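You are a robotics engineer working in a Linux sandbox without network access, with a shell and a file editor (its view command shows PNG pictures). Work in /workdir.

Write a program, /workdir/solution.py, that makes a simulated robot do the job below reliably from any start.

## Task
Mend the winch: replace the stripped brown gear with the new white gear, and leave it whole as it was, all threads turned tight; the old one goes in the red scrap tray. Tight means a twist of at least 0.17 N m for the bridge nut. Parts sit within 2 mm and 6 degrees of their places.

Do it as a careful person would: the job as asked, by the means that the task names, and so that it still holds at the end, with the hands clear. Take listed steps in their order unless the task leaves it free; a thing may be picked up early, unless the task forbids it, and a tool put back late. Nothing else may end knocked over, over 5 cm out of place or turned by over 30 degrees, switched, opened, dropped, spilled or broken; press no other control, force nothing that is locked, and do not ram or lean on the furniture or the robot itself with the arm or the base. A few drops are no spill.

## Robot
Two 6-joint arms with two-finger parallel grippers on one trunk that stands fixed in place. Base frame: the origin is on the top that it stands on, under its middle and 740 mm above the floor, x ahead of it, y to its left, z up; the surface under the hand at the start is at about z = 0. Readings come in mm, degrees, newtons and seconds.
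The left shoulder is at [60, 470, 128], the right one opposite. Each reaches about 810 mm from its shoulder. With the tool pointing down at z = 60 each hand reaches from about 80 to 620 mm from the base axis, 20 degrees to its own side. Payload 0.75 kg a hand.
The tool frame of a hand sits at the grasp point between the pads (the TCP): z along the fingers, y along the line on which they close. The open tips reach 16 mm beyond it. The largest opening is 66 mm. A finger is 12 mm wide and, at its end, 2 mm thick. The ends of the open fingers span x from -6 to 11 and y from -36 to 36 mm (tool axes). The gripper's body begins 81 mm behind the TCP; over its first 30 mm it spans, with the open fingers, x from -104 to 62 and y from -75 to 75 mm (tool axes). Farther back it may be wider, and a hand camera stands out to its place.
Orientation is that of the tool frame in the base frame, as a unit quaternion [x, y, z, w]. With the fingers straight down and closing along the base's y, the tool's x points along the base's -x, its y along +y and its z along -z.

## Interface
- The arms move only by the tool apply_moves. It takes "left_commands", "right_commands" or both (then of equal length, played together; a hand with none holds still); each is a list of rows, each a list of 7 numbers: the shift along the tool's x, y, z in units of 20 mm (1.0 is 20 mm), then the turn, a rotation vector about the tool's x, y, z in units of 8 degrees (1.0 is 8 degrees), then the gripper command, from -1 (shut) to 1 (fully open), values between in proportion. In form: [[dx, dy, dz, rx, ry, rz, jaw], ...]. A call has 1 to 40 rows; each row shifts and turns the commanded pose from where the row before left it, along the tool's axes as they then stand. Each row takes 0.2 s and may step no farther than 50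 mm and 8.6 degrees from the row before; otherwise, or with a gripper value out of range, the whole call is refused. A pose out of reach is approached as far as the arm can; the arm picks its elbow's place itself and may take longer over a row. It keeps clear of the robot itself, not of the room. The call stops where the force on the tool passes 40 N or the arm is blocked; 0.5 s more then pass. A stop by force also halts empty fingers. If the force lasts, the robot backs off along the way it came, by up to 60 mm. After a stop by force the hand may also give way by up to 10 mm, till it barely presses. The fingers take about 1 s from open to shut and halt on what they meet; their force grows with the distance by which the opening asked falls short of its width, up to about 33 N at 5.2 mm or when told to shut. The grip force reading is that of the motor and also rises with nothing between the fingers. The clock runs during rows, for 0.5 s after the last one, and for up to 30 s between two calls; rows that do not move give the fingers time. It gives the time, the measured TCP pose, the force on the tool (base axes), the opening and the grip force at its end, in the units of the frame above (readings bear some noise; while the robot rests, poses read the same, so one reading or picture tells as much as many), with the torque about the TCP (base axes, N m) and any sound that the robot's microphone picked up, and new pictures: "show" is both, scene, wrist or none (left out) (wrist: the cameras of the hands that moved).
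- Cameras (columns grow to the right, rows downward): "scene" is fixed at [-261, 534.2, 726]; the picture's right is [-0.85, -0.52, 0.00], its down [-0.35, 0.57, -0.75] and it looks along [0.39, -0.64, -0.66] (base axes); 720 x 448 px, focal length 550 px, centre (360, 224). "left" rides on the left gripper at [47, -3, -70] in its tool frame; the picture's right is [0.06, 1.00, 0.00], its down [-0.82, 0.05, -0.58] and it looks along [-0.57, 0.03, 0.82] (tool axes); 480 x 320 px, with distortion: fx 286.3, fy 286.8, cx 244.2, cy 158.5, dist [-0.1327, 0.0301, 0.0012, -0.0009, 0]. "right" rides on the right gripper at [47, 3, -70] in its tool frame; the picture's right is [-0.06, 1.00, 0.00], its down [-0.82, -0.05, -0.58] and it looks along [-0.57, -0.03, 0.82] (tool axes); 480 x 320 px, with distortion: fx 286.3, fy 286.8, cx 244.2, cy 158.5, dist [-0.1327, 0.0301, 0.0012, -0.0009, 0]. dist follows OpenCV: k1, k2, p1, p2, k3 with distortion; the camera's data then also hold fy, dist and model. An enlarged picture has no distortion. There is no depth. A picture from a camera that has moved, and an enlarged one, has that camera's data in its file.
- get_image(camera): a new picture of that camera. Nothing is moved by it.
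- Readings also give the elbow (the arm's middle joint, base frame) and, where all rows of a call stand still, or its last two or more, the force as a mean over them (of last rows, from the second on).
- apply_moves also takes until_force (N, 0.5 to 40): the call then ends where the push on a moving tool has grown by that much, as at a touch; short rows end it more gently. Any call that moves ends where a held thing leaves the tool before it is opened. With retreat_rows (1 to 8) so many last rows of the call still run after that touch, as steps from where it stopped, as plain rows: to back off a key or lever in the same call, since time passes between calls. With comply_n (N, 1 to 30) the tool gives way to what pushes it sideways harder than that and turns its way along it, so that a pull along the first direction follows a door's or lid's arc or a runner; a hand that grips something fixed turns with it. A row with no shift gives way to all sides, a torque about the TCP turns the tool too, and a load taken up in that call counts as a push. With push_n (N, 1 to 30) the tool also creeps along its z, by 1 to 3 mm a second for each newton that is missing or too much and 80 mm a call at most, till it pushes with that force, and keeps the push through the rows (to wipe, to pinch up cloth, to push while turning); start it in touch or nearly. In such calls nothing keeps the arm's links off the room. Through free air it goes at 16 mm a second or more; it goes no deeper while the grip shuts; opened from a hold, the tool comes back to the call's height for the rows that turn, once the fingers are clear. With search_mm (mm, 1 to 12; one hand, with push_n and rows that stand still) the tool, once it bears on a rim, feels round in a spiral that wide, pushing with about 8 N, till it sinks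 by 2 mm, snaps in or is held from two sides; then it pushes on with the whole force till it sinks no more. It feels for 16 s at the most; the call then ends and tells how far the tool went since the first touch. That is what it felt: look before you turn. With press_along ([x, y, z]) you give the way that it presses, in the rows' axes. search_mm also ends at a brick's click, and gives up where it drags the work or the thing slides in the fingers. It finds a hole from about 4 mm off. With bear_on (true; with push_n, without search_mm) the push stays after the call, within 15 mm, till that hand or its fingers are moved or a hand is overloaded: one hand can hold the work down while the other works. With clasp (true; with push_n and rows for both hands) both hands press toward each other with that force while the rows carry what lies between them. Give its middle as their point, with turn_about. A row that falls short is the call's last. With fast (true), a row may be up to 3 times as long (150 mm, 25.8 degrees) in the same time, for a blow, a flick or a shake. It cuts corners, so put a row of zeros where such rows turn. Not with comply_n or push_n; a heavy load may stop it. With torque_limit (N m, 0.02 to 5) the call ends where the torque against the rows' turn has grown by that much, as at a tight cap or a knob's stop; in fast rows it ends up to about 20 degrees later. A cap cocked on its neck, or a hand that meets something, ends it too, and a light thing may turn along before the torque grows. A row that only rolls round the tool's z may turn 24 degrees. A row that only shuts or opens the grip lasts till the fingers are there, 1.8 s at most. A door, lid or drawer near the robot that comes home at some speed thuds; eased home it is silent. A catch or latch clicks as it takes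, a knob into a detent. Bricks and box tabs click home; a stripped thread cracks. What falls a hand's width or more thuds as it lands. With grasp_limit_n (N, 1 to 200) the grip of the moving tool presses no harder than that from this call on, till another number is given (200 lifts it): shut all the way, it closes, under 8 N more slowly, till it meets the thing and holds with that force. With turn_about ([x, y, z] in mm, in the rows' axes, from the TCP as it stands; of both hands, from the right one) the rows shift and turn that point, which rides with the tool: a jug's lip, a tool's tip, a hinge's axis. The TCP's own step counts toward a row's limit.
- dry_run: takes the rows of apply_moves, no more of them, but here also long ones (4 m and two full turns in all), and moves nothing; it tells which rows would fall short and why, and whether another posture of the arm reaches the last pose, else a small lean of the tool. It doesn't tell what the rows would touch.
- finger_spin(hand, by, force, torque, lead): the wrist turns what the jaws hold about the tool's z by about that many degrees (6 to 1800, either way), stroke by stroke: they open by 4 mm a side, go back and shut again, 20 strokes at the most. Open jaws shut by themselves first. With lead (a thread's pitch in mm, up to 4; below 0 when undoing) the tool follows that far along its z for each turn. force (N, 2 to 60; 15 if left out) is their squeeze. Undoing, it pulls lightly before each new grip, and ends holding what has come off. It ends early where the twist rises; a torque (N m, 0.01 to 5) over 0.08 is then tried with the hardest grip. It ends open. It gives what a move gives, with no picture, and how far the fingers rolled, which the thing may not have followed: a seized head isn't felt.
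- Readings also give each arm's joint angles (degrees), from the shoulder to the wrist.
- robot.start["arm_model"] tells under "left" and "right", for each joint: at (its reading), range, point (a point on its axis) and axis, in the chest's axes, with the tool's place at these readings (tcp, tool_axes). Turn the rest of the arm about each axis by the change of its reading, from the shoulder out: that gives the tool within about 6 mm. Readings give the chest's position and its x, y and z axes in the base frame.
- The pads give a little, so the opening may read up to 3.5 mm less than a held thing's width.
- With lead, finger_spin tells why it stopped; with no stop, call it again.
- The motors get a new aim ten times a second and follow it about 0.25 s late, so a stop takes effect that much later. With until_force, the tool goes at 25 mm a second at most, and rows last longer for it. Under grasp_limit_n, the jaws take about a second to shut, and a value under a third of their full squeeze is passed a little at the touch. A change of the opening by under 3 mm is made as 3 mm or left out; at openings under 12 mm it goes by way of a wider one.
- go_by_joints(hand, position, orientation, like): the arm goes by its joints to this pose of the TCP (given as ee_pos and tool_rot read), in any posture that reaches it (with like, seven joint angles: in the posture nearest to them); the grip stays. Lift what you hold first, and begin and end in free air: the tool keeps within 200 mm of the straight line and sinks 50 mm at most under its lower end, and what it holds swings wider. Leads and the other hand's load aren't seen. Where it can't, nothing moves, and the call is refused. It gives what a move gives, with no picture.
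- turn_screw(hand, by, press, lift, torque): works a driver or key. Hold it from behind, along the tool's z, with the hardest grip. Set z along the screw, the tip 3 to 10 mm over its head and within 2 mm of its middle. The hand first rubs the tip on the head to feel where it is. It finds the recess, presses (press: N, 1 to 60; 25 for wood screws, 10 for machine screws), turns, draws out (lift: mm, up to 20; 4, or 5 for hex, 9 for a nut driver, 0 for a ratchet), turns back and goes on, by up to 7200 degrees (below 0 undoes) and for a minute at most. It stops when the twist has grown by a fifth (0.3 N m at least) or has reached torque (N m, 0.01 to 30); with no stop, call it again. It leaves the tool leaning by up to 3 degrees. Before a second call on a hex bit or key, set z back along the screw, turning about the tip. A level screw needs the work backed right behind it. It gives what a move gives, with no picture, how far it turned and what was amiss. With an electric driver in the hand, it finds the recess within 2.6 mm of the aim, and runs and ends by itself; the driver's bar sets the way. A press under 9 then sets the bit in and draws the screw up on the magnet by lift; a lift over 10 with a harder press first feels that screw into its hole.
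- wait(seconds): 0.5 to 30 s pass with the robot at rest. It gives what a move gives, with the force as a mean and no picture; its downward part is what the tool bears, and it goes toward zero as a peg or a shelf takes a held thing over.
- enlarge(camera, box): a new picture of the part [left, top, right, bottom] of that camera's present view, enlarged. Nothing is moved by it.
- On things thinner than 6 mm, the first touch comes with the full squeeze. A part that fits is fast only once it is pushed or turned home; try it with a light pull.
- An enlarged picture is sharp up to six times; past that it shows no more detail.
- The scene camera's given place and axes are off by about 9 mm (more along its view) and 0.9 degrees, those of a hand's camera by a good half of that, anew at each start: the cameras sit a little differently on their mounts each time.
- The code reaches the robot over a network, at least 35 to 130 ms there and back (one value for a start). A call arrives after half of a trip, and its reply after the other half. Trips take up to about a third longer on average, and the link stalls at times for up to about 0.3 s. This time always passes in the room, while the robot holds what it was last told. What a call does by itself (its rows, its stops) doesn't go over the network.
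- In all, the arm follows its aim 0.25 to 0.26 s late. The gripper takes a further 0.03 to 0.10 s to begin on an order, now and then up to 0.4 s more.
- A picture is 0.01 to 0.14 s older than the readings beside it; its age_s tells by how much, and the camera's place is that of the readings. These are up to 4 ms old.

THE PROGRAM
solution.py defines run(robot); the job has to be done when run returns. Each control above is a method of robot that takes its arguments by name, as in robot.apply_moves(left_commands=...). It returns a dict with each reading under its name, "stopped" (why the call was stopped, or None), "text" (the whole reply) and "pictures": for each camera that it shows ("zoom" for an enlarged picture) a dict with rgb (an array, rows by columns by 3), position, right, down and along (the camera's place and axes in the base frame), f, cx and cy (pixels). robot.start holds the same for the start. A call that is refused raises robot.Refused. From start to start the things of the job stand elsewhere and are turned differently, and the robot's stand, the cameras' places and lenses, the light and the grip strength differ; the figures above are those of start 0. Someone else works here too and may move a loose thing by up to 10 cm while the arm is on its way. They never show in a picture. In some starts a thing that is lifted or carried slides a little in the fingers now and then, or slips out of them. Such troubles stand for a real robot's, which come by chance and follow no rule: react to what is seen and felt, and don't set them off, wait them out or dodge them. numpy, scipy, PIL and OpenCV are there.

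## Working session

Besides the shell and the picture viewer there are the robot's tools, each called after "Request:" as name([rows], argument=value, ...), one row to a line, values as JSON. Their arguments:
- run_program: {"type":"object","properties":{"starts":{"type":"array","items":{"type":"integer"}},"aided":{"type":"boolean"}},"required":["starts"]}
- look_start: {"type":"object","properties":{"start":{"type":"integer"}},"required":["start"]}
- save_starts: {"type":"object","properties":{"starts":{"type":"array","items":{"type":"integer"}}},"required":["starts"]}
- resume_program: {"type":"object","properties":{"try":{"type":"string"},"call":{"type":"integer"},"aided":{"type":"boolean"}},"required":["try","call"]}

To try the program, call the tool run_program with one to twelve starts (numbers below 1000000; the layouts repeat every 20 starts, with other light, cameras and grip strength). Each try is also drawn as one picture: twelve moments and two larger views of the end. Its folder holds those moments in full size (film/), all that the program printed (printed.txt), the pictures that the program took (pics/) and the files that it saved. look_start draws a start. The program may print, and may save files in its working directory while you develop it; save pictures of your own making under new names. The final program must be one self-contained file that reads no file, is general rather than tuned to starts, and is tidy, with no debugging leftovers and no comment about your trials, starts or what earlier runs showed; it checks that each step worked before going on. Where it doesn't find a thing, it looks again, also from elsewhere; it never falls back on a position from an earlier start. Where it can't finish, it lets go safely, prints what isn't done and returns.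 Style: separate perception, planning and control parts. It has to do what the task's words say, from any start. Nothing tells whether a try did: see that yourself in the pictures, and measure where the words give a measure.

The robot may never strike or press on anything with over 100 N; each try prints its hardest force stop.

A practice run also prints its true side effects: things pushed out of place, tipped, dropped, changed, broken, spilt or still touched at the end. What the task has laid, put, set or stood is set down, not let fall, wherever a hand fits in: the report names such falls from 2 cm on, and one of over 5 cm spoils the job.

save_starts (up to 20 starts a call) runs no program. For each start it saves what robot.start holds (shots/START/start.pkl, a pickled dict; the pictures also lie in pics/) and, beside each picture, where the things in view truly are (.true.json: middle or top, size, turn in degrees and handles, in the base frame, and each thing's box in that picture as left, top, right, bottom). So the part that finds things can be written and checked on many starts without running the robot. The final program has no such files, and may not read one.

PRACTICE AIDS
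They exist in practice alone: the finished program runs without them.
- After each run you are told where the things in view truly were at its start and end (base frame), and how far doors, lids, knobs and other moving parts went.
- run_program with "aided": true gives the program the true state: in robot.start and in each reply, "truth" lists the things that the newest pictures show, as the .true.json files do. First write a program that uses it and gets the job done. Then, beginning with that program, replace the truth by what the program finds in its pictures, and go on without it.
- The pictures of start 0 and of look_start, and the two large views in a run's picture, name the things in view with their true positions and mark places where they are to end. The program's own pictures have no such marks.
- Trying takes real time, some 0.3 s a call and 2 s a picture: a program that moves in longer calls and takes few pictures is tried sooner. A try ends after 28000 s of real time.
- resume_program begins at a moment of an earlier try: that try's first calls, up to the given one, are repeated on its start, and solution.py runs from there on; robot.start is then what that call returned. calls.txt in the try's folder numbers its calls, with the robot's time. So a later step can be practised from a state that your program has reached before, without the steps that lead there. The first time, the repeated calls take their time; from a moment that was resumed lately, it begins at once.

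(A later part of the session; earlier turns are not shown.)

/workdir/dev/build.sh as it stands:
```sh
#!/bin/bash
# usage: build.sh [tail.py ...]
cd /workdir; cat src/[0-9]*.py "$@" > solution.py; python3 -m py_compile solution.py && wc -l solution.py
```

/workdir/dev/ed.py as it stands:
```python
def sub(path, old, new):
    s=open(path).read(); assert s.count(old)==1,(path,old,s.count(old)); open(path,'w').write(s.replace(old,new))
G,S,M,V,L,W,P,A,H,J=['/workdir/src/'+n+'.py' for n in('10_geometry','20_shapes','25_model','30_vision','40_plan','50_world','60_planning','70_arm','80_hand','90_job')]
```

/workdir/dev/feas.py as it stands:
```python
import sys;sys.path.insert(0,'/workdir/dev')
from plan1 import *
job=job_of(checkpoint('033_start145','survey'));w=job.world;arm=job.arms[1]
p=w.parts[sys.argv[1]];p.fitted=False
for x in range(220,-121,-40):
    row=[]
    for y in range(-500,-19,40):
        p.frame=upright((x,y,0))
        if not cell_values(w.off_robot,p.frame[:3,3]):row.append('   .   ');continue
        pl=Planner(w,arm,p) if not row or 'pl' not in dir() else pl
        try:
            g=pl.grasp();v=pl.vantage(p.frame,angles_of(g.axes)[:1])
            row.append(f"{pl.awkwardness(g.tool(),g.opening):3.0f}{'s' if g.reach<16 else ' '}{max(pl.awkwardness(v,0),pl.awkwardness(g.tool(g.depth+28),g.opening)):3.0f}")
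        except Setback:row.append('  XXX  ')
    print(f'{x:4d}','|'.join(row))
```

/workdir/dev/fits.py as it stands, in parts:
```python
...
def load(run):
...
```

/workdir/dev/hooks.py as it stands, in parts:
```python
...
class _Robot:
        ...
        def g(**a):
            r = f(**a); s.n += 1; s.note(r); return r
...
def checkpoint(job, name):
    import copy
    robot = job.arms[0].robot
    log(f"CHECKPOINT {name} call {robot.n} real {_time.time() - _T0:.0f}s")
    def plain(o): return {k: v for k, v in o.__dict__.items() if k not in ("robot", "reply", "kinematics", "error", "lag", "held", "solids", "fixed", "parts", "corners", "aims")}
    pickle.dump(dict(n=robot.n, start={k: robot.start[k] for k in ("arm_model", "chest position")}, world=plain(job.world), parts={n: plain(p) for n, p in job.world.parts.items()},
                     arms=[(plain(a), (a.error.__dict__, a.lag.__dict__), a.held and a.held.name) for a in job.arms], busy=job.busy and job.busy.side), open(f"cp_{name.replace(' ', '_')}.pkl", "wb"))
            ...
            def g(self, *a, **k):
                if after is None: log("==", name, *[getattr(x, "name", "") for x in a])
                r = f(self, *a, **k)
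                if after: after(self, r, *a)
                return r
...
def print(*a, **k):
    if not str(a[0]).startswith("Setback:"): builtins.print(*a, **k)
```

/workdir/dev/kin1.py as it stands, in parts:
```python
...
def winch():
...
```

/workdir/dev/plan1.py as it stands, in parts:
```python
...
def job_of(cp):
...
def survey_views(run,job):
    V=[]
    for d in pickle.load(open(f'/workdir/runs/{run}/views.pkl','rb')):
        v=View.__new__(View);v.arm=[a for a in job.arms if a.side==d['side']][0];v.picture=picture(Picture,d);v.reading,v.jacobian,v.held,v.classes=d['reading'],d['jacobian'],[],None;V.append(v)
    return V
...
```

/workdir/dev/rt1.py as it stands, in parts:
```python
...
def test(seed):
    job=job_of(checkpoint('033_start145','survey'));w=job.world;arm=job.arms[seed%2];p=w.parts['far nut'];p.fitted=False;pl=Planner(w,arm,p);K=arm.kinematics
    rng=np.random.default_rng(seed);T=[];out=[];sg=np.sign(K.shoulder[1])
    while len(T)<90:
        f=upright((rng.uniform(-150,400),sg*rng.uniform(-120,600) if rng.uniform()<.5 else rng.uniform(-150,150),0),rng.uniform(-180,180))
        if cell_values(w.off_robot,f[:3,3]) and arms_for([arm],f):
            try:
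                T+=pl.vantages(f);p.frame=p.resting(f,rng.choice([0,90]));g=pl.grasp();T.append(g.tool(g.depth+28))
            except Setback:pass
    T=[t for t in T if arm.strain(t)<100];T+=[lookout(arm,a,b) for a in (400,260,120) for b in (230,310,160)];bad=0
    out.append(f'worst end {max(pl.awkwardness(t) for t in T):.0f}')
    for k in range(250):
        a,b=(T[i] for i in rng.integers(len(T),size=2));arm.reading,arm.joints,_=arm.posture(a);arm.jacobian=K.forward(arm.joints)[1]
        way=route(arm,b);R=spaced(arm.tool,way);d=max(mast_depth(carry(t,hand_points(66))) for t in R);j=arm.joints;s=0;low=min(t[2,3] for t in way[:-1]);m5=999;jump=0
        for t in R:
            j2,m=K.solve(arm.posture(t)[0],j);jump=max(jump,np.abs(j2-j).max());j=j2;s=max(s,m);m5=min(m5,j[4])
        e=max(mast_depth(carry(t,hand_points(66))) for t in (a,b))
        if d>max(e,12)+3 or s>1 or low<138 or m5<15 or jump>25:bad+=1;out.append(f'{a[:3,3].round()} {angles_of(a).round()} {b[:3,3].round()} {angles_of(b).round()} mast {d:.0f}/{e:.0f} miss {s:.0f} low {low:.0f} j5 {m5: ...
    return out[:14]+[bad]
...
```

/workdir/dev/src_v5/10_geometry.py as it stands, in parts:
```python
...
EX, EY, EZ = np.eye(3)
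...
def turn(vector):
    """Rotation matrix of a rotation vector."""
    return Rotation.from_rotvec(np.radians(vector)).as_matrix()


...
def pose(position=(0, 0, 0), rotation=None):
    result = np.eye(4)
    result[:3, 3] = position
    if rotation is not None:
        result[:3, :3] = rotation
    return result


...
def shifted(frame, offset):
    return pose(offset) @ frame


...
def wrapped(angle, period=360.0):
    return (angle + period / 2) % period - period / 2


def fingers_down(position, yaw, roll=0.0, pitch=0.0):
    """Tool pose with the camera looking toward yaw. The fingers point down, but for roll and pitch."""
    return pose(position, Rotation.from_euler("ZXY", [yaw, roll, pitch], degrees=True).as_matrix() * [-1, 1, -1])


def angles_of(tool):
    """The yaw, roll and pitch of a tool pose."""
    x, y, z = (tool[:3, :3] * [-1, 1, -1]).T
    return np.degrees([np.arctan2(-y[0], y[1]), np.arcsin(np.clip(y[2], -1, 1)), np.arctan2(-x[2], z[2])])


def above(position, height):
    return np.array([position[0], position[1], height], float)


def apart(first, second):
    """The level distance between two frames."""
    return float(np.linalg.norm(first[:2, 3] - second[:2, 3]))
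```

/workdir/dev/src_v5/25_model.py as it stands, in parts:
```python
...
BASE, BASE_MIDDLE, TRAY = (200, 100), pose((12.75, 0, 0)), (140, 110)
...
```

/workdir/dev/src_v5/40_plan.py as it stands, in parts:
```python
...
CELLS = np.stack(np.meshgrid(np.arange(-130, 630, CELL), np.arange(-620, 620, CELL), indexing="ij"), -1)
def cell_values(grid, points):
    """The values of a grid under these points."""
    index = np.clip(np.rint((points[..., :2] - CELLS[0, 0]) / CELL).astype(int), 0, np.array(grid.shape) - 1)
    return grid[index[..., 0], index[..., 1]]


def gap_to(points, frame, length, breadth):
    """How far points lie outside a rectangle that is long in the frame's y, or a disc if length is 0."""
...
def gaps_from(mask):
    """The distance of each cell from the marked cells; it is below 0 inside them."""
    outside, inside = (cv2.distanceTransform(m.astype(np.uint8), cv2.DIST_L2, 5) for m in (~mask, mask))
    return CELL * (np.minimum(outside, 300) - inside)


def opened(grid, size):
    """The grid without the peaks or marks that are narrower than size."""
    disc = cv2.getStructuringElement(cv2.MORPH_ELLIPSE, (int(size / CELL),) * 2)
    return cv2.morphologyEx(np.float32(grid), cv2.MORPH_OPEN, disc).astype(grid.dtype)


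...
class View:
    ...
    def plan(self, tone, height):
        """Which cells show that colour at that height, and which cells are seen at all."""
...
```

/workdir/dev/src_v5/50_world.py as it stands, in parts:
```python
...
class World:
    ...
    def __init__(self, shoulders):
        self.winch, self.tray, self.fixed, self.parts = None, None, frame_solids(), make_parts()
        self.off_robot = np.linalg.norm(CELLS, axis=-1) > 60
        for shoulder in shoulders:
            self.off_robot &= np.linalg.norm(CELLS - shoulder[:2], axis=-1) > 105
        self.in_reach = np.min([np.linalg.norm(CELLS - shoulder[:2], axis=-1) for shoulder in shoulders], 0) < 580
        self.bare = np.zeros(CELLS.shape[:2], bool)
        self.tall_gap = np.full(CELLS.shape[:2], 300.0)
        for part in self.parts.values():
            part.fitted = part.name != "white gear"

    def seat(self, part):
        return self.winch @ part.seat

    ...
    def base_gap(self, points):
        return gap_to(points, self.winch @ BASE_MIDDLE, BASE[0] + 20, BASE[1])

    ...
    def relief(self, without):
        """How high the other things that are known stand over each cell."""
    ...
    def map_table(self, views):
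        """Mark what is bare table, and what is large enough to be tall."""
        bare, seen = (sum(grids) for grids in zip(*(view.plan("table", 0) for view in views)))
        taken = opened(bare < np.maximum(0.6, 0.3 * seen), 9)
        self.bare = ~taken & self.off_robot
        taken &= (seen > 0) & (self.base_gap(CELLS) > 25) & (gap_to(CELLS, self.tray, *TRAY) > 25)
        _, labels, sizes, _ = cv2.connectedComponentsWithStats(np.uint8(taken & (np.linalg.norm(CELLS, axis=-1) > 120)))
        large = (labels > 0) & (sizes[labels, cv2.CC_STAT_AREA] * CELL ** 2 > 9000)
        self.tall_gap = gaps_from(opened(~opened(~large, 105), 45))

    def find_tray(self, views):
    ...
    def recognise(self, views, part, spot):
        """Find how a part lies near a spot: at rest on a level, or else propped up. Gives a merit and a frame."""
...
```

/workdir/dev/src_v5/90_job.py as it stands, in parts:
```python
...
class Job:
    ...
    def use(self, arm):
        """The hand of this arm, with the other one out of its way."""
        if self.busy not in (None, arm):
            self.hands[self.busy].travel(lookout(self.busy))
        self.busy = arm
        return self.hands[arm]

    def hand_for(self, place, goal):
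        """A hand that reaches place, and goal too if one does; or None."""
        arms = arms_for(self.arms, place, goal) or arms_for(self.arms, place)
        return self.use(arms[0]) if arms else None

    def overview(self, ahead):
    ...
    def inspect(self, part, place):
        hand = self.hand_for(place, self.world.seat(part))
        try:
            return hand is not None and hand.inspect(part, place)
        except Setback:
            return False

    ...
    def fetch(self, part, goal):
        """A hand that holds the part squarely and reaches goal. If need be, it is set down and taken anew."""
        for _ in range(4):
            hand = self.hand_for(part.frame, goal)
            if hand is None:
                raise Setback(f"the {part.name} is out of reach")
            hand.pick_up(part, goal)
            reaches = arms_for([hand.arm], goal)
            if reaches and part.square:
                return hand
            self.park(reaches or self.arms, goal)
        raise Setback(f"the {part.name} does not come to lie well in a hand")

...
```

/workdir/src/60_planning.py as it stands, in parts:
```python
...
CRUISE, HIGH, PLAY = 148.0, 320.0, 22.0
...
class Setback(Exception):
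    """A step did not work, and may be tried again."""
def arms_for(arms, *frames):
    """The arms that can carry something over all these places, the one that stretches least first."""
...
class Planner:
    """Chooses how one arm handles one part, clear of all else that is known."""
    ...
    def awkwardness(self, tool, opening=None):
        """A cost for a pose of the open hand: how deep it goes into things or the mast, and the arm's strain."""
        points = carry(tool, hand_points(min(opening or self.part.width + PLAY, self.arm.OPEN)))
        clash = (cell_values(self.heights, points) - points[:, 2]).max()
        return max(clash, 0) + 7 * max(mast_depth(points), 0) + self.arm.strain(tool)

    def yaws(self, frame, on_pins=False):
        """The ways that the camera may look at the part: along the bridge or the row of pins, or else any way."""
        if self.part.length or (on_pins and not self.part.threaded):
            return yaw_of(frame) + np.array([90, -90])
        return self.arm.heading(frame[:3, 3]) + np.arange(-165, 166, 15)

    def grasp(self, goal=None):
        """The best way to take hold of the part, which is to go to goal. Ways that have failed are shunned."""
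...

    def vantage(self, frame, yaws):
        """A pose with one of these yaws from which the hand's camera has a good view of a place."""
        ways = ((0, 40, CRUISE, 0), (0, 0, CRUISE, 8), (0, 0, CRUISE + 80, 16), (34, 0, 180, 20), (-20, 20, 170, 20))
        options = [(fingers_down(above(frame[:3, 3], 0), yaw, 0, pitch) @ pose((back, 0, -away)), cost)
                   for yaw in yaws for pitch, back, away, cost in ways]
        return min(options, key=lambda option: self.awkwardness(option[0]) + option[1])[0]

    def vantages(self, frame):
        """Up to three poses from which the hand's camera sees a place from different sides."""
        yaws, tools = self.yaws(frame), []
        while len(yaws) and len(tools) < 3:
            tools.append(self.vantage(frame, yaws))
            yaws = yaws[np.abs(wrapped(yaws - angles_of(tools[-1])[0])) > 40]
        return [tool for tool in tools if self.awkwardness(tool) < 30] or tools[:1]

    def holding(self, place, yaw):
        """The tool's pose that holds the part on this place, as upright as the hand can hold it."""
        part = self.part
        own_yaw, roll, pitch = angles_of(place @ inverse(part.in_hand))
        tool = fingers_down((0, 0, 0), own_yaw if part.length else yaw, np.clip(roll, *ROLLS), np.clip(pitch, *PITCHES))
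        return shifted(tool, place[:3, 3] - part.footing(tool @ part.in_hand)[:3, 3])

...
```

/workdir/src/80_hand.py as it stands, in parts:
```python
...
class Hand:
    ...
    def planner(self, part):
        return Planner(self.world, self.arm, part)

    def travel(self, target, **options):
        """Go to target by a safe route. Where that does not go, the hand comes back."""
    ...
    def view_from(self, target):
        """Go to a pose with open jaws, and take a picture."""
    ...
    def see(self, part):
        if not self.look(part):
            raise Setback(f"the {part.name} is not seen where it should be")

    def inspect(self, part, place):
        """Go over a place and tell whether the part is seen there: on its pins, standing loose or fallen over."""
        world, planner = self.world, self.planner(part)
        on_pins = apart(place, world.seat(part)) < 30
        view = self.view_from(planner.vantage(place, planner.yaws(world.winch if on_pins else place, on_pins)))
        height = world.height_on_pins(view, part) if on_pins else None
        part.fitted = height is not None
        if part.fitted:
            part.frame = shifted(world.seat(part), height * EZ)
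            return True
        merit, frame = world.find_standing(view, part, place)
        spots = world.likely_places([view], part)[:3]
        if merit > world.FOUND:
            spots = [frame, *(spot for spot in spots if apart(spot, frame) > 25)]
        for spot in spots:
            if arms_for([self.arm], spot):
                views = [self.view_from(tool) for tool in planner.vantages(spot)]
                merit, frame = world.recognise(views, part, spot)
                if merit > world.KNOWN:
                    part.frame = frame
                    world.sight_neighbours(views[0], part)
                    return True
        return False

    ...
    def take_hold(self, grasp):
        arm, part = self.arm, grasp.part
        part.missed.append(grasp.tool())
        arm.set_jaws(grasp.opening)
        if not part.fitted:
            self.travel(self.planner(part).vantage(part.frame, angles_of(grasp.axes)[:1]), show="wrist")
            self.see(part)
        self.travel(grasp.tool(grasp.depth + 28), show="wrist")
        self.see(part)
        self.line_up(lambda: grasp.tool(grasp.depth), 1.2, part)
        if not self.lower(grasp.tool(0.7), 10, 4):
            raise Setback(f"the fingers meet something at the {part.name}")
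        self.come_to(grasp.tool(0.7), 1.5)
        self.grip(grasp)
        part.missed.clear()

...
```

View /workdir/runs/039_start162/film.png

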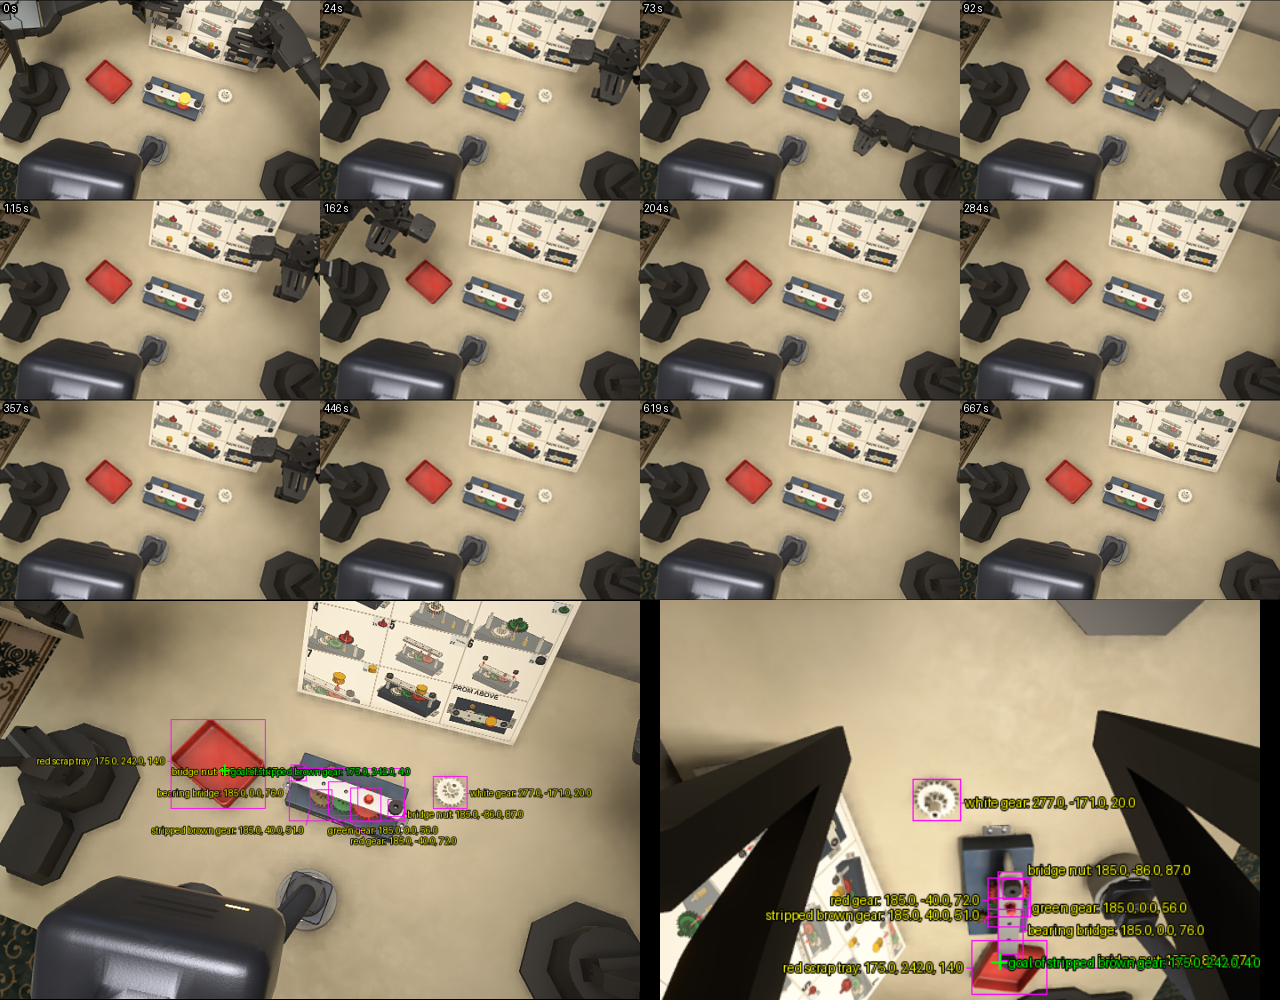

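```bash
cd /workdir; cat src/40_plan.py | head -120; cat > /tmp/m.py <<'E'
import sys;sys.path.insert(0,'/workdir/dev')
from plan1 import *
ims=[]
for run in ('039_start162','039_start160','039_start170','039_start172','036_start150','036_start155'):
    job=job_of(checkpoint(run,'survey'));w=job.world;V=survey_views(run,job);w.map_table(V)
    bare, seen = (sum(grids) for grids in zip(*(view.plan("table", 0) for view in V)))
    im=np.dstack([w.bare*120+(seen>0)*60,np.clip(w.relief(None)*4,0,255),np.clip(3.5*(25-w.tall_gap),0,255)*2.5]).astype(np.uint8)[::-1,::-1]
    ims.append(im)
print(CELLS[0,0],CELLS[-1,-1],CELLS.shape)
cv2.imwrite('/workdir/pics/m.png',np.vstack([np.hstack(ims[i:i+3]) for i in (0,3)]))
E
python3 /tmp/m.py
```

```text
# ============================================================================
# Perception: the table from above, and things on it by their colour and size
# ============================================================================

CELL = 3.0
CELLS = np.stack(np.meshgrid(np.arange(-130, 630, CELL), np.arange(-620, 620, CELL), indexing="ij"), -1)


def cell_values(grid, points):
    """The values of a grid under these points."""
    index = np.clip(np.rint((points[..., :2] - CELLS[0, 0]) / CELL).astype(int), 0, np.array(grid.shape) - 1)
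    return grid[index[..., 0], index[..., 1]]


def gap_to(points, frame, length, breadth):
    """How far points lie outside a rectangle that is long in the frame's y, or a disc if length is 0."""
    local = np.abs((points[..., :2] - frame[:2, 3]) @ turn(EZ * yaw_of(frame))[:2, :2])
    if not length:
        return np.linalg.norm(local, axis=-1) - breadth / 2
    outside = local - [breadth / 2, length / 2]
    return np.linalg.norm(np.maximum(outside, 0), axis=-1) + np.minimum(outside.max(-1), 0)


def gaps_from(mask):
    """The distance of each cell from the marked cells; it is below 0 inside them."""
    outside, inside = (cv2.distanceTransform(m.astype(np.uint8), cv2.DIST_L2, 5) for m in (~mask, mask))
    return CELL * (np.minimum(outside, 300) - inside)


def opened(grid, size):
    """The grid without the peaks or marks that are narrower than size."""
    disc = cv2.getStructuringElement(cv2.MORPH_ELLIPSE, (int(size / CELL),) * 2)
    return cv2.morphologyEx(np.float32(grid), cv2.MORPH_OPEN, disc).astype(grid.dtype)


def colour_logs(picture):
    """For each pixel the logarithms of red over green, of blue over green, and of its brightness."""
    logs = np.log(cv2.GaussianBlur(picture.rgb, (0, 0), 1.0) + 12)
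    return np.dstack([logs[..., 0] - logs[..., 1], logs[..., 2] - logs[..., 1], logs.mean(2)])


def table_tone(pictures):
    """The colour that the table has for a camera."""
    logs = np.concatenate([colour_logs(picture)[picture.covered == 0] for picture in pictures])
    red, blue, light = logs.T
    tan = logs[(light > 4.5) & (np.abs(red - 0.08) < 0.12) & (blue > -0.4) & (blue < -0.05)]
    tan = tan if len(tan) > 0.05 * len(logs) else logs
    return np.array([np.median(tan[:, 0]), np.percentile(tan[:, 1], 35), np.median(tan[:, 2])])


def colour_classes(picture, table):
    red, blue, light = np.moveaxis(colour_logs(picture) - table, -1, 0)
    red, blue = (hue / np.clip(-table[1] / 0.18, 0.7, 1.2) for hue in (red, blue))
    neutral = (np.abs(red + 0.04) < 0.11) & (blue > 0.06) & (blue < 0.25)
    return {"table": (np.abs(red) < 0.07) & (np.abs(blue + 0.01) < 0.07) & (light > -1.3),
            "red": (red > 0.3) & (blue > -0.25), "green": (red < -0.2) & (blue < 0.1),
            "yellow": blue < -0.35, "blue": (blue > 0.22) & (red < -0.08),
            "brown": (red > 0.04) & (red < 0.3) & (blue < -0.06) & (blue > -0.35),
            "grey": neutral, "white": neutral & (light > -0.9), "black": (neutral & (light < -0.45)) | (light < -1.5)}


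class View:
    """A picture of a hand's camera, with the readings that go with it."""

    def __init__(self, arm):
        self.arm, self.picture, self.reading, self.jacobian = arm, arm.picture(), arm.reading, arm.jacobian
        self.held = [(arm.held.solids, arm.mount @ arm.held.in_hand)] if arm.held else []
        self.classes = None

    @property
    def tool(self):
        return twisted(self.reading, self.arm.error.twist(self.reading, self.jacobian))

    @property
    def lens(self):
        """The change from the base's frame to the camera's."""
        return self.arm.mount @ inverse(self.tool)

    def shown(self, tone, pixels):
        """How much of a class of colour a two-dimensional array of pixels shows."""
        self.classes = self.classes or colour_classes(self.picture, self.arm.table_tone)
        return self.picture.sample(pixels, self.classes[tone].astype(np.float32))

    def sees(self, points):
        """The pixels of points in the camera's frame, and which of them the picture shows."""
        pixels = self.picture.project(points)
        return pixels, self.picture.shows(pixels) & (np.linalg.norm(points[..., :2], axis=-1) < 1.3 * points[..., 2])

    def shows(self, place, known):
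        """Whether a place is in the picture, and not behind a known thing."""
        point = carry(self.lens, [place + 8 * EZ])
        depth = cast([(solids, self.lens @ frame) for solids, frame in known], unit(point))[0]
        return self.sees(point)[1][0] and depth[0] > np.linalg.norm(point)

    def plan(self, tone, height):
        """Which cells show that colour at that height, and which cells are seen at all."""
        points = carry(self.lens, np.dstack([CELLS, np.zeros(CELLS.shape[:2]) + height]))
        pixels, seen = self.sees(points)
        if self.held:
            seen[seen] = np.isinf(cast(self.held, unit(points[seen]))[0])
        return self.shown(tone, pixels) * seen, seen.astype(np.float32)


def shapes_in(view, tone, length, breadth, height, allowed=True, count=3):
    """The likeliest places of a disc or rectangle of one colour: pairs of a score up to 1 and a frame on the table."""
    values, seen = view.plan(tone, height)
    around = -1.2 * values - 0.3 * (seen - values - view.plan("table", height)[0])
    reach = int(np.hypot(length, breadth) / 2 / CELL) + 6
    offsets = CELL * (np.stack(np.mgrid[:2 * reach + 1, :2 * reach + 1], -1) - reach)
    yaws, scores = np.arange(0, 180, 5) if length else [0], []
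    for yaw in yaws:
        gap, score = gap_to(offsets, upright((0, 0, 0), yaw), length, breadth), 0
        for grid, zone in ((values, gap < 0), (around, (gap > 4) & (gap < 14))):
            total, share = (cv2.filter2D(g, -1, np.float32(zone / zone.sum()), borderType=cv2.BORDER_CONSTANT)
                            for g in (grid, seen))
            score = score + total / (0.8 * share + 0.2)
        scores.append(score)
    best, found = np.max(scores, 0) * allowed, []
[-130. -620.] [629. 619.] (254, 414, 2)
```

View /workdir/pics/m.png

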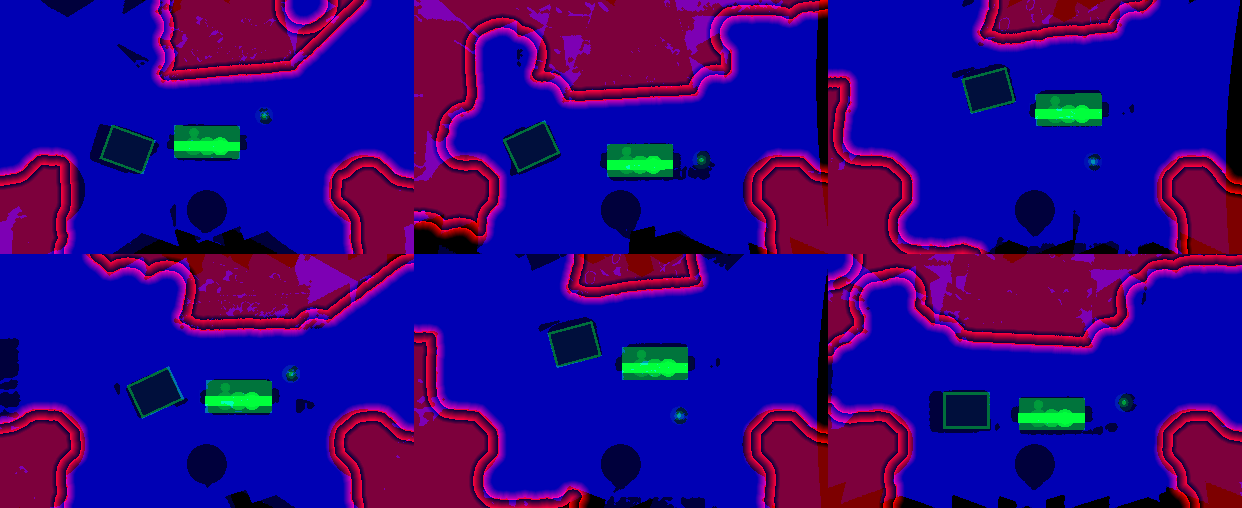

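```bash
cd /workdir; python3 - <<'E'
import json,glob,cv2,numpy as np
fs=sorted(glob.glob('runs/039_start162/pics/*.json'));fs=[f for f in fs if 'true' not in f]
sel=[]
for f in fs[:40]:
    d=json.load(open(f));print(f[-14:],np.round(d['position']),end='; ')
    if 'right' in f[-12:] and d['position'][0]>380: sel.append(f)
ims=[cv2.imread(f.replace('.json','.png')) for f in ['runs/039_start162/pics/000_right.json','runs/039_start162/pics/000_left.json']+sel[:2]]
sc=[cv2.resize(cv2.imread(f'runs/{r}/pics/000_scene.png'),(480,320)) for r in ('039_start160','039_start172','038_start166','036_start155')]
ims=(ims+sc)[:6]
cv2.imwrite('pics/m.png',np.vstack([np.hstack(ims[:3]),np.hstack(ims[3:6])]))
E
```

```text
/000_left.json [285. 115. 320.]; 000_right.json [ 257. -177.  322.]; 000_scene.json [-100.  -52.  966.]; /005_left.json [227. 447. 390.]; /006_left.json [227. 304. 390.]; /007_left.json [228. 167. 388.]; 010_right.json [ 226. -448.  391.]; 011_right.json [ 228. -307.  390.]; 013_right.json [ 226. -168.  389.]; 014_right.json [ 231. -247.  224.]; 016_right.json [ 231. -246.  227.]; 017_right.json [ 198. -188.  227.]; 018_right.json [ 296. -264.  224.]; 021_right.json [192. -96. 230.]; 023_right.json [192. -96. 200.]; 027_right.json [192. -95. 201.]; 028_right.json [ 117. -264.  153.]; 034_right.json [ 116. -265.  129.]; 035_scene.json [-100.  -52.  966.]; 037_right.json [ 107. -301.  228.]; 038_right.json [ 117. -267.  150.]; 040_right.json [ 116. -265.  119.]; 044_right.json [ 118. -266.  112.]; 049_scene.json [-100.  -52.  966.]; 050_right.json [ 181. -159.  223.]; /053_left.json [228. 451. 388.]; /054_left.json [231. 310. 388.]; /055_left.json [234. 172. 388.]; 058_right.json [ 232. -448.  395.]; 059_right.json [ 233. -308.  395.]; 061_right.json [ 233. -171.  394.];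 062_right.json [ 491. -484.  231.]; 065_right.json [ 193. -134.  222.]; /068_left.json [309. 448. 389.]; /069_left.json [311. 310. 389.]; /071_left.json [317. 171. 390.]; 073_right.json [ 312. -446.  391.]; 075_right.json [ 313. -310.  393.]; 076_right.json [ 313. -170.  393.]; 077_right.json [ 193. -137.  220.]; 
```

View /workdir/pics/m.png

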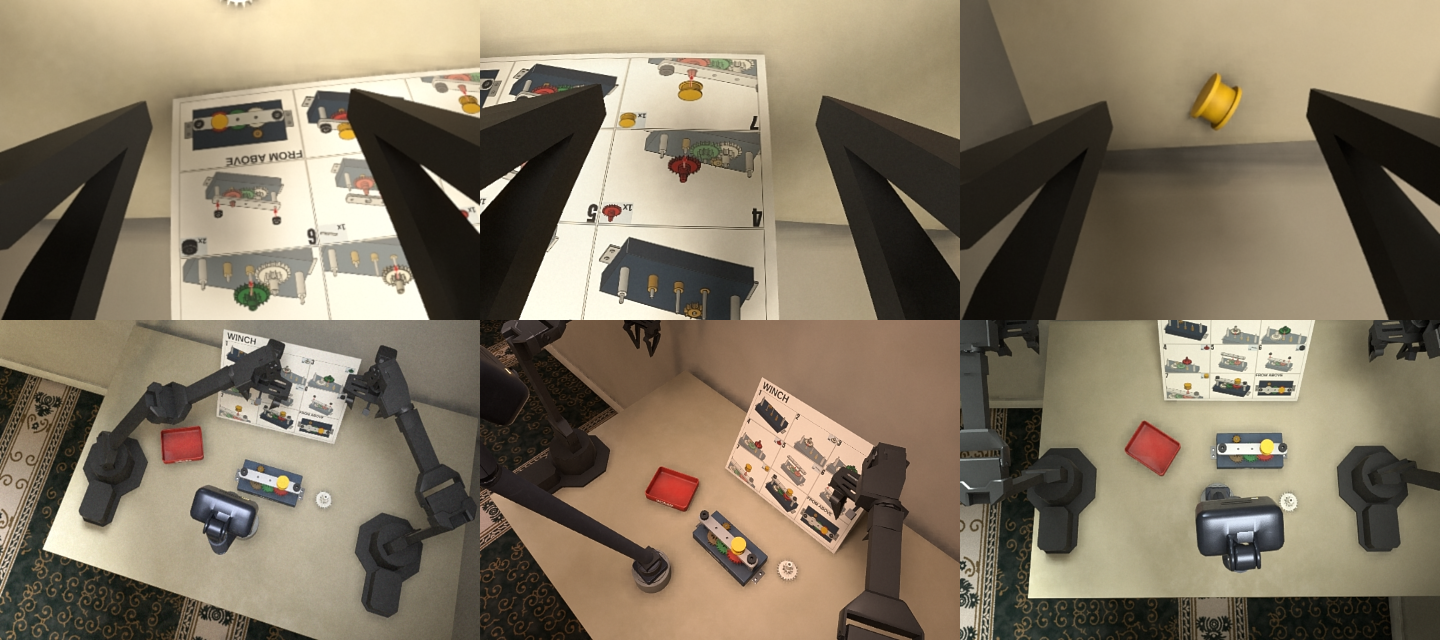

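```bash
cd /workdir; n=$(grep -n "DROP off red" runs/039_start170/log.txt | tail -1 | cut -d: -f1); tail -n +$n runs/039_start170/log.txt | grep -E "TRUTH red gear|places|fallen|^==|SETBACK|merit" | head -40 | sed -E 's/ +/ /g' | cut -c1-150; echo; n=$(grep -n "DROP off green" runs/039_start160/log.txt | tail -1 | cut -d: -f1); tail -n +$n runs/039_start160/log.txt | grep -E "TRUTH green|places|fallen|^==|SETBACK" | head -14 | sed -E 's/ +/ /g' | cut -c1-150; python3 - <<'E'
import cv2,glob,numpy as np
ims=[cv2.imread(sorted(glob.glob(f'/workdir/runs/039_start{r}/pics/*scene.png'))[-1]) for r in (170,160)]
cv2.imwrite('/workdir/pics/m.png',np.hstack(ims))
E
```

```text
 TRUTH red gear [458.0, -17.0, 22.0] -148.0 2
 TRUTH red gear [458.0, -18.0, 21.0] -155.0 0
SETBACK slipped out
== back_off
== locate red gear
== inspect red gear 
 places red gear 1 [443. -35.]
 merit red gear 0.4 [ 295.8 -179.1 0.7] 0.2 -69
 merit red gear 0.92 [447.6 -31.8 4.5] 0.7 0
 places red gear 1 [443. -35.]
== overview 
 places red gear 6 [449. -41.]
== inspect red gear 
 merit red gear 0.35 [ 288.1 -140.8 59.2] 0.2 0
 places red gear 1
 merit red gear 0.41 [ 290.9 -134.5 48.2] 0.4 0
 places red gear 1
== overview 
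 places red gear 6 [440. -32.]
== inspect red gear 
 merit red gear 0.32 [ 288.4 -140.8 59.7] 0.4 0
 places red gear 1
 merit red gear 0.36 [ 290.8 -134.5 47.7] 0.6 0
 places red gear 1
== overview 
 places red gear 6 [440. -32.]
== inspect red gear 
 merit red gear 0.33 [ 288.2 -140.7 59.9] 0.3 0
 places red gear 1
 merit red gear 0.34 [ 284.5 -135.8 51.4] 0.4 0
 places red gear 1
SETBACK the red gear is not found
== back_off
== locate red gear
== inspect red gear 
 places red gear 1 [443. -35.]
 merit red gear 0.43 [ 296.3 -179.1 0.7] 0.2 -69
 merit red gear 0.88 [446.8 -32.7 5.4] 0.2 0
 places red gear 1 [443. -35.]
== overview 

 TRUTH green gear [328.0, -91.0, 33.0] 164.0 55
SETBACK slipped out
== back_off
== locate green gear
== inspect green gear 
 places green gear 1
 places green gear 1
== overview 
 places green gear 6 [ 338. -107.] [ 338. -134.]
== inspect green gear 
 places green gear 1 [335. -92.]
 places green gear 1 [335. -92.]
 fallen green gear 3 1.19 [ 340.6 -100.4 27.6] [ 78. 2. -62.] 128.6
== take_off green gear
```

View /workdir/pics/m.png

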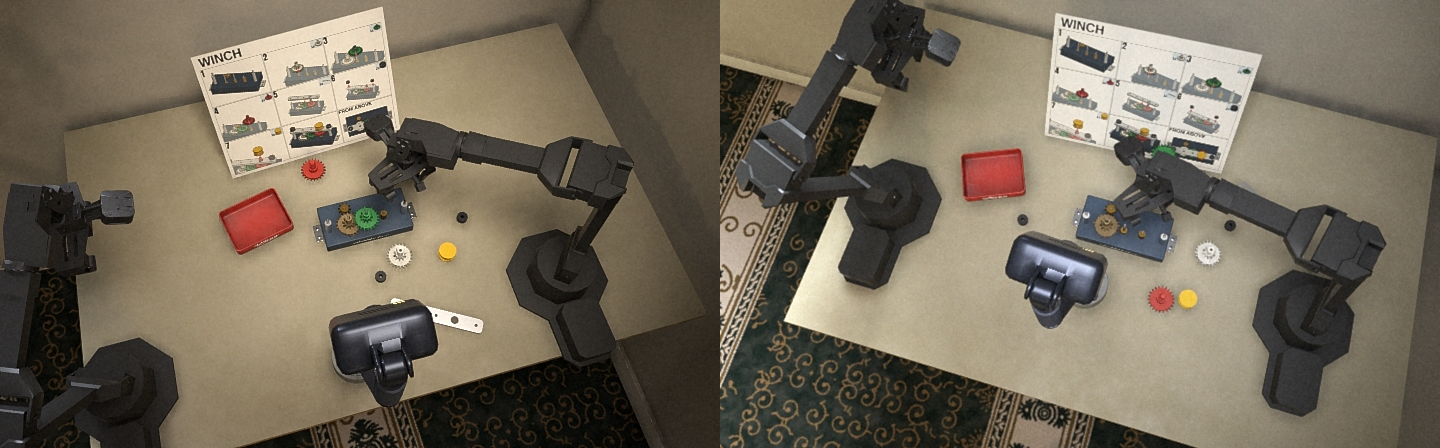

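```bash
cd /workdir; cat > /tmp/e4.py <<'E'
import sys;sys.path.insert(0,'/workdir/dev')
from ed import *
s=open(P).read()
a=s.index('    def vantage(self, frame, yaws):');b=s.index('    def holding(self, place, yaw):')
s=s[:a]+'''    def vantages(self, frame, yaws):
        """Poses with these yaws from which the hand's camera sees a place from different sides, the best first."""
        ways = ((0, 40, CRUISE, 0), (0, 0, CRUISE, 8), (0, 0, CRUISE + 80, 16), (34, 0, 180, 20), (-20, 20, 170, 20))
        options, chosen = [], {}
        for yaw, (pitch, back, away, cost) in itertools.product(yaws, ways):
            tool = fingers_down(above(frame[:3, 3], 0), yaw, 0, pitch) @ pose((back, 0, -away))
            options.append((self.awkwardness(tool) + cost, yaw, tool))
        for cost, yaw, tool in sorted(options, key=lambda option: option[0]):
            if cost < 55 and all(abs(wrapped(yaw - other)) > 40 for other in chosen):
                chosen[yaw] = tool
        return list(chosen.values())

'''+s[b:]
open(P,'w').write(s)
sub(H,'''        view = self.view_from(planner.vantage(place, planner.yaws(world.winch if on_pins else place, on_pins)))
''','''        tools = planner.vantages(place, planner.yaws(world.winch if on_pins else place, on_pins))
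        if not tools:
            return False
        view = self.view_from(tools[0])
''')
sub(H,'''            if arms_for([self.arm], spot):
                views = [self.view_from(tool) for tool in planner.vantages(spot)]
                merit, frame = world.recognise(views, part, spot)
''','''            views = [self.view_from(tool) for tool in planner.vantages(spot, planner.yaws(spot))[:3]]
            if views:
                merit, frame = world.recognise(views, part, spot)
''')
sub(H,'''        if not part.fitted:
            self.travel(self.planner(part).vantage(part.frame, angles_of(grasp.axes)[:1]), show="wrist")
            self.see(part)
        self.travel(grasp.tool(grasp.depth + 28), show="wrist")
''','''        for tool in [] if part.fitted else self.planner(part).vantages(part.frame, angles_of(grasp.axes)[:1]):
            self.travel(tool, show="wrist")
            self.see(part)
        self.travel(grasp.tool(grasp.depth + 28), show="wrist")
''')
sub(J,'''        """A hand that reaches place, and goal too if one does; or None."""
        arms = arms_for(self.arms, place, goal) or arms_for(self.arms, place)
        return self.use(arms[0]) if arms else None
''','''        """A hand that reaches both place and goal, or else the one that is nearer to place."""
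        both = arms_for(self.arms, place, goal)
        return self.use(both[0] if both else min(self.arms, key=lambda arm: apart(place, pose(arm.kinematics.shoulder))))
''')
sub(J,'''        hand = self.hand_for(place, self.world.seat(part))
        try:
            return hand is not None and hand.inspect(part, place)
''','''        try:
            return self.hand_for(place, self.world.seat(part)).inspect(part, place)
''')
sub(J,'''            if hand is None:
                raise Setback(f"the {part.name} is out of reach")
''','')
sub(W,"for shoulder in shoulders], 0) < 580","for shoulder in shoulders], 0) < 660")
sub(W,'''        """Mark what is bare table, and what is large enough to be tall."""''','''        """Mark what is bare table, and what is large enough to be tall.

        A wall can have the table's colour, so all is taken for tall that lies behind the leaflet or far to the sides.
        """''')
sub(W,'''        self.tall_gap = gaps_from(opened(~opened(~large, 105), 45))
''','''        tall, ahead, aside = opened(~opened(~large, 105), 45), CELLS[..., 0], np.abs(CELLS[..., 1])
        leaflet = ahead[tall & (ahead > self.winch[0, 3] + 100) & (aside < 200)].min(initial=ahead.max())
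        self.tall_gap = gaps_from(tall | (ahead > leaflet + 150) | (aside > 550))
''')
E
python3 /tmp/e4.py; grep -n "vantage(" src/* dev/*.py | cut -c1-140; cat > /tmp/m.py <<'E'
import sys;sys.path.insert(0,'/workdir/dev')
from plan1 import *
ims=[]
runs=[r.split('/')[-1] for r in sorted(glob.glob('/workdir/runs/031*'))+sorted(glob.glob('/workdir/runs/036*'))]
for run in runs:
    job=job_of(checkpoint(run,'survey'));w=job.world;V=survey_views(run,job);w.map_table(V)
    im=np.dstack([w.bare*120,np.clip(w.relief(None)*4,0,255),np.clip(3.5*(25-w.tall_gap),0,255)]).astype(np.uint8)[::-1,::-1]
    ims.append(cv2.resize(im,None,fx=.7,fy=.7,interpolation=cv2.INTER_AREA))
cv2.imwrite('/workdir/pics/m.png',np.vstack([np.hstack(ims[i:i+4]) for i in range(0,24,4)]))
E
python3 /tmp/m.py
```

```text
dev/feas.py:12:            g=pl.grasp();v=pl.vantage(p.frame,angles_of(g.axes)[:1])
```

View /workdir/pics/m.png

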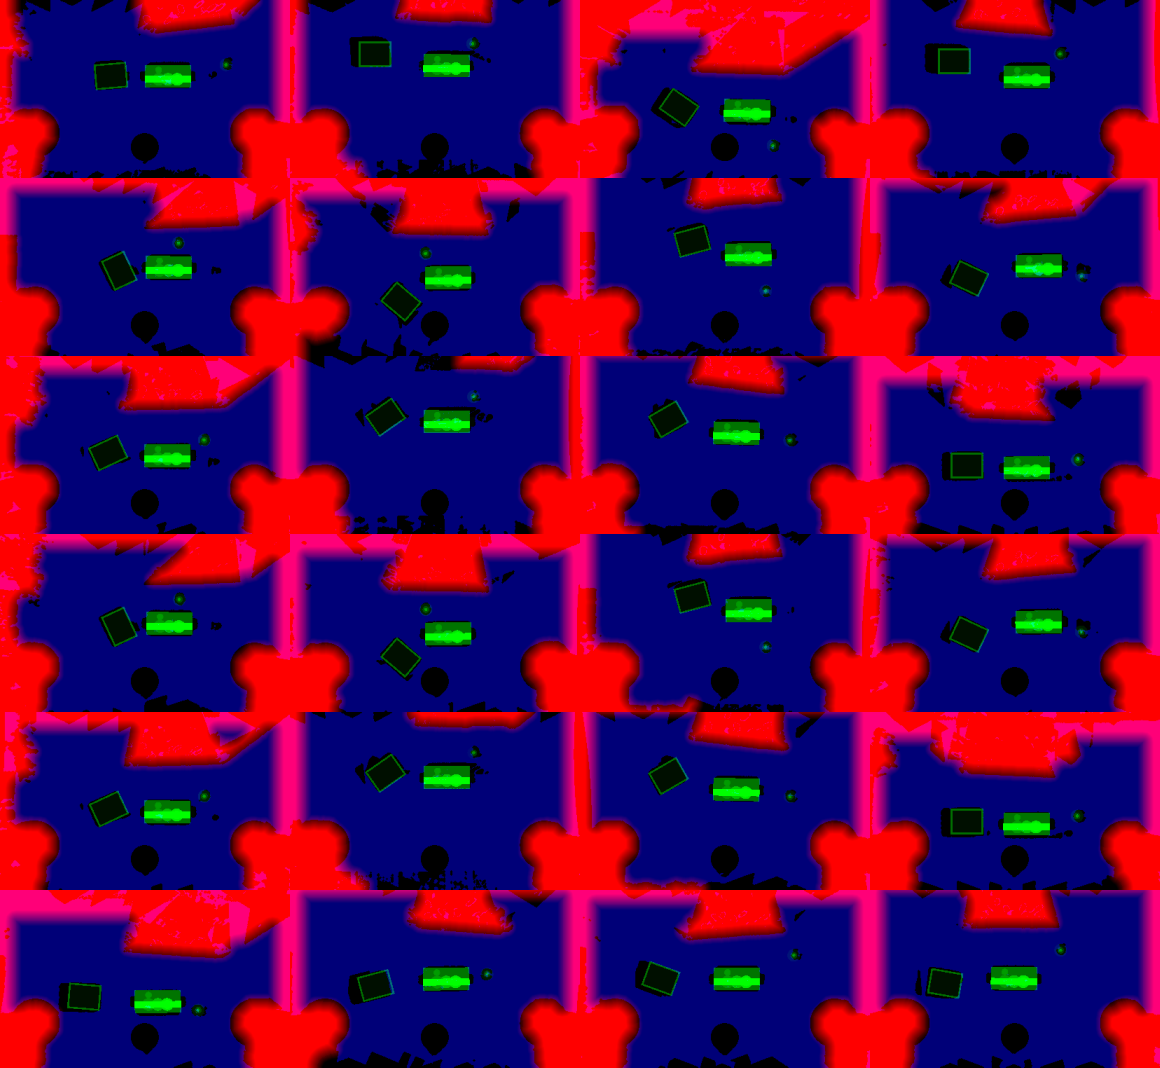

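```bash
cd /workdir; cat > dev/feas2.py <<'E'
import sys;sys.path.insert(0,'/workdir/dev')
from plan1 import *
def test(run):
    job=job_of(checkpoint(run,'survey'));w=job.world;w.map_table(survey_views(run,job));p=w.parts['white gear'];f0=p.frame;out=[];rng=np.random.default_rng(0)
    job.use=lambda arm:arm
    for k in range(9):
        f=shifted(f0,100*turn(EZ*45*k)@EX*(k>0))
        if w.base_gap(f[:3,3])<25 or gap_to(f[:3,3],w.tray,*TRAY)<30 or cell_values(w.tall_gap,f[:3,3])<30 or np.linalg.norm(f[:2,3])<75:continue
        p.frame=f;arm=job.hand_for(f,w.seat(p));pl=Planner(w,arm,p);v=pl.vantages(f,pl.yaws(f))
        try:g=pl.grasp();c=pl.awkwardness(g.tool(),g.opening);v2=len(pl.vantages(f,angles_of(g.axes)[:1]));lean=angles_of(g.axes)[1:].round()
        except Setback:c=999;v2=0;lean=np.zeros(2)
        if len(v)<3 or c>15 or not v2 or lean.any():out.append(f'{f[:2,3].round()} v{len(v)} c{c:.0f} {v2} {lean}')
    p.frame=f0
    for n,q in w.parts.items():
        s=w.seat(q);arm=job.hand_for(s,s);pl=Planner(w,arm,q)
        if not pl.vantages(s,pl.yaws(w.winch,True)):out.append('NOVIEW '+n)
    return run[-3:]+' '+'; '.join(out)
from multiprocessing import Pool
runs=[r.split('/')[-1] for r in sorted(glob.glob('/workdir/runs/026*'))+sorted(glob.glob('/workdir/runs/028*'))][:20]
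for o in Pool(2).map(test,runs):print(o)
E
time python3 dev/feas2.py; sed -i 's/v=pl.vantage(p.frame,angles_of(g.axes)\[:1\])/v=pl.vantages(p.frame,angles_of(g.axes)[:1])[0]/' dev/feas.py; sed -i 's/T+=pl.vantages(f);/T+=pl.vantages(f,pl.yaws(f))[:3];/' dev/rt1.py; python3 dev/plan1.py
```

```text
100 
101 
102 [ 349. -102.] v7 c3 1 [ 0. 34.]; [ 349. -243.] v7 c23 1 [0. 0.]; [ 378. -173.] v7 c3 1 [ 0. 34.]
103 [ 334. -192.] v7 c20 1 [ 0. 34.]
104 
105 
106 
107 [ 498. -195.] v7 c2 1 [ 0. 34.]
108 [ 349. -144.] v7 c20 1 [0. 0.]; [349. -44.] v7 c4 1 [-0. 34.]
109 
110 
111 [ 141. -357.] v7 c0 1 [ 0. 34.]
112 [ 341. -183.] v7 c3 1 [  0. -34.]; [ 341. -324.] v7 c21 1 [0. 0.]; [ 371. -253.] v7 c2 1 [ 0. 34.]
113 [527. -97.] v6 c3 1 [ 0. 34.]; [ 527. -239.] v7 c2 1 [ 0. 34.]
114 
115 [ 115. -340.] v7 c0 1 [ 0. 34.]
116 [ 117. -328.] v6 c20 1 [0. 0.]
117 
118 [ 451. -294.] v7 c2 1 [ 0. 34.]
119 
100 [136 -59] 6s 
101 [ 190 -101] 7s H brown [137, 64] s540 c0
102 [191  -2] 7s 
103 [236 -51] 6s 
104 [290 -99] 7s H brown [188, 1] s488 c0
105 [336 -51] 7s H brown [224, 1] s499 c0
106 [143 -95] 6s green [134, 64] s539 c0
107 [287 -51] 5s 
108 [ 235 -103] 8s H brown [146, 1] s479 c0; !grasp white gear 20
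109 [191 -57] 6s 
110 [ 289 -101] 6s H brown [188, 1] s488 c0
111 [ 240 -103] 8s H brown [146, 28] s506 c0
112 [189 -96] 8s H brown [140, 46] s522 c0
113 [338 -52] 8s H brown [188, 1] s488 c0
114 [286 -49] 7s 
115 [137 -51] 7s 
116 [140 -56] 7s 
117 [235 -49] 7s 
118 [237 -52] 7s 
119 [239   4] 6s 
real	0m58.466s
user	1m42.696s
sys	0m0.452s
```

```bash
cd /workdir; dev/build.sh dev/hooks.py
```

```text
2099 solution.py
```

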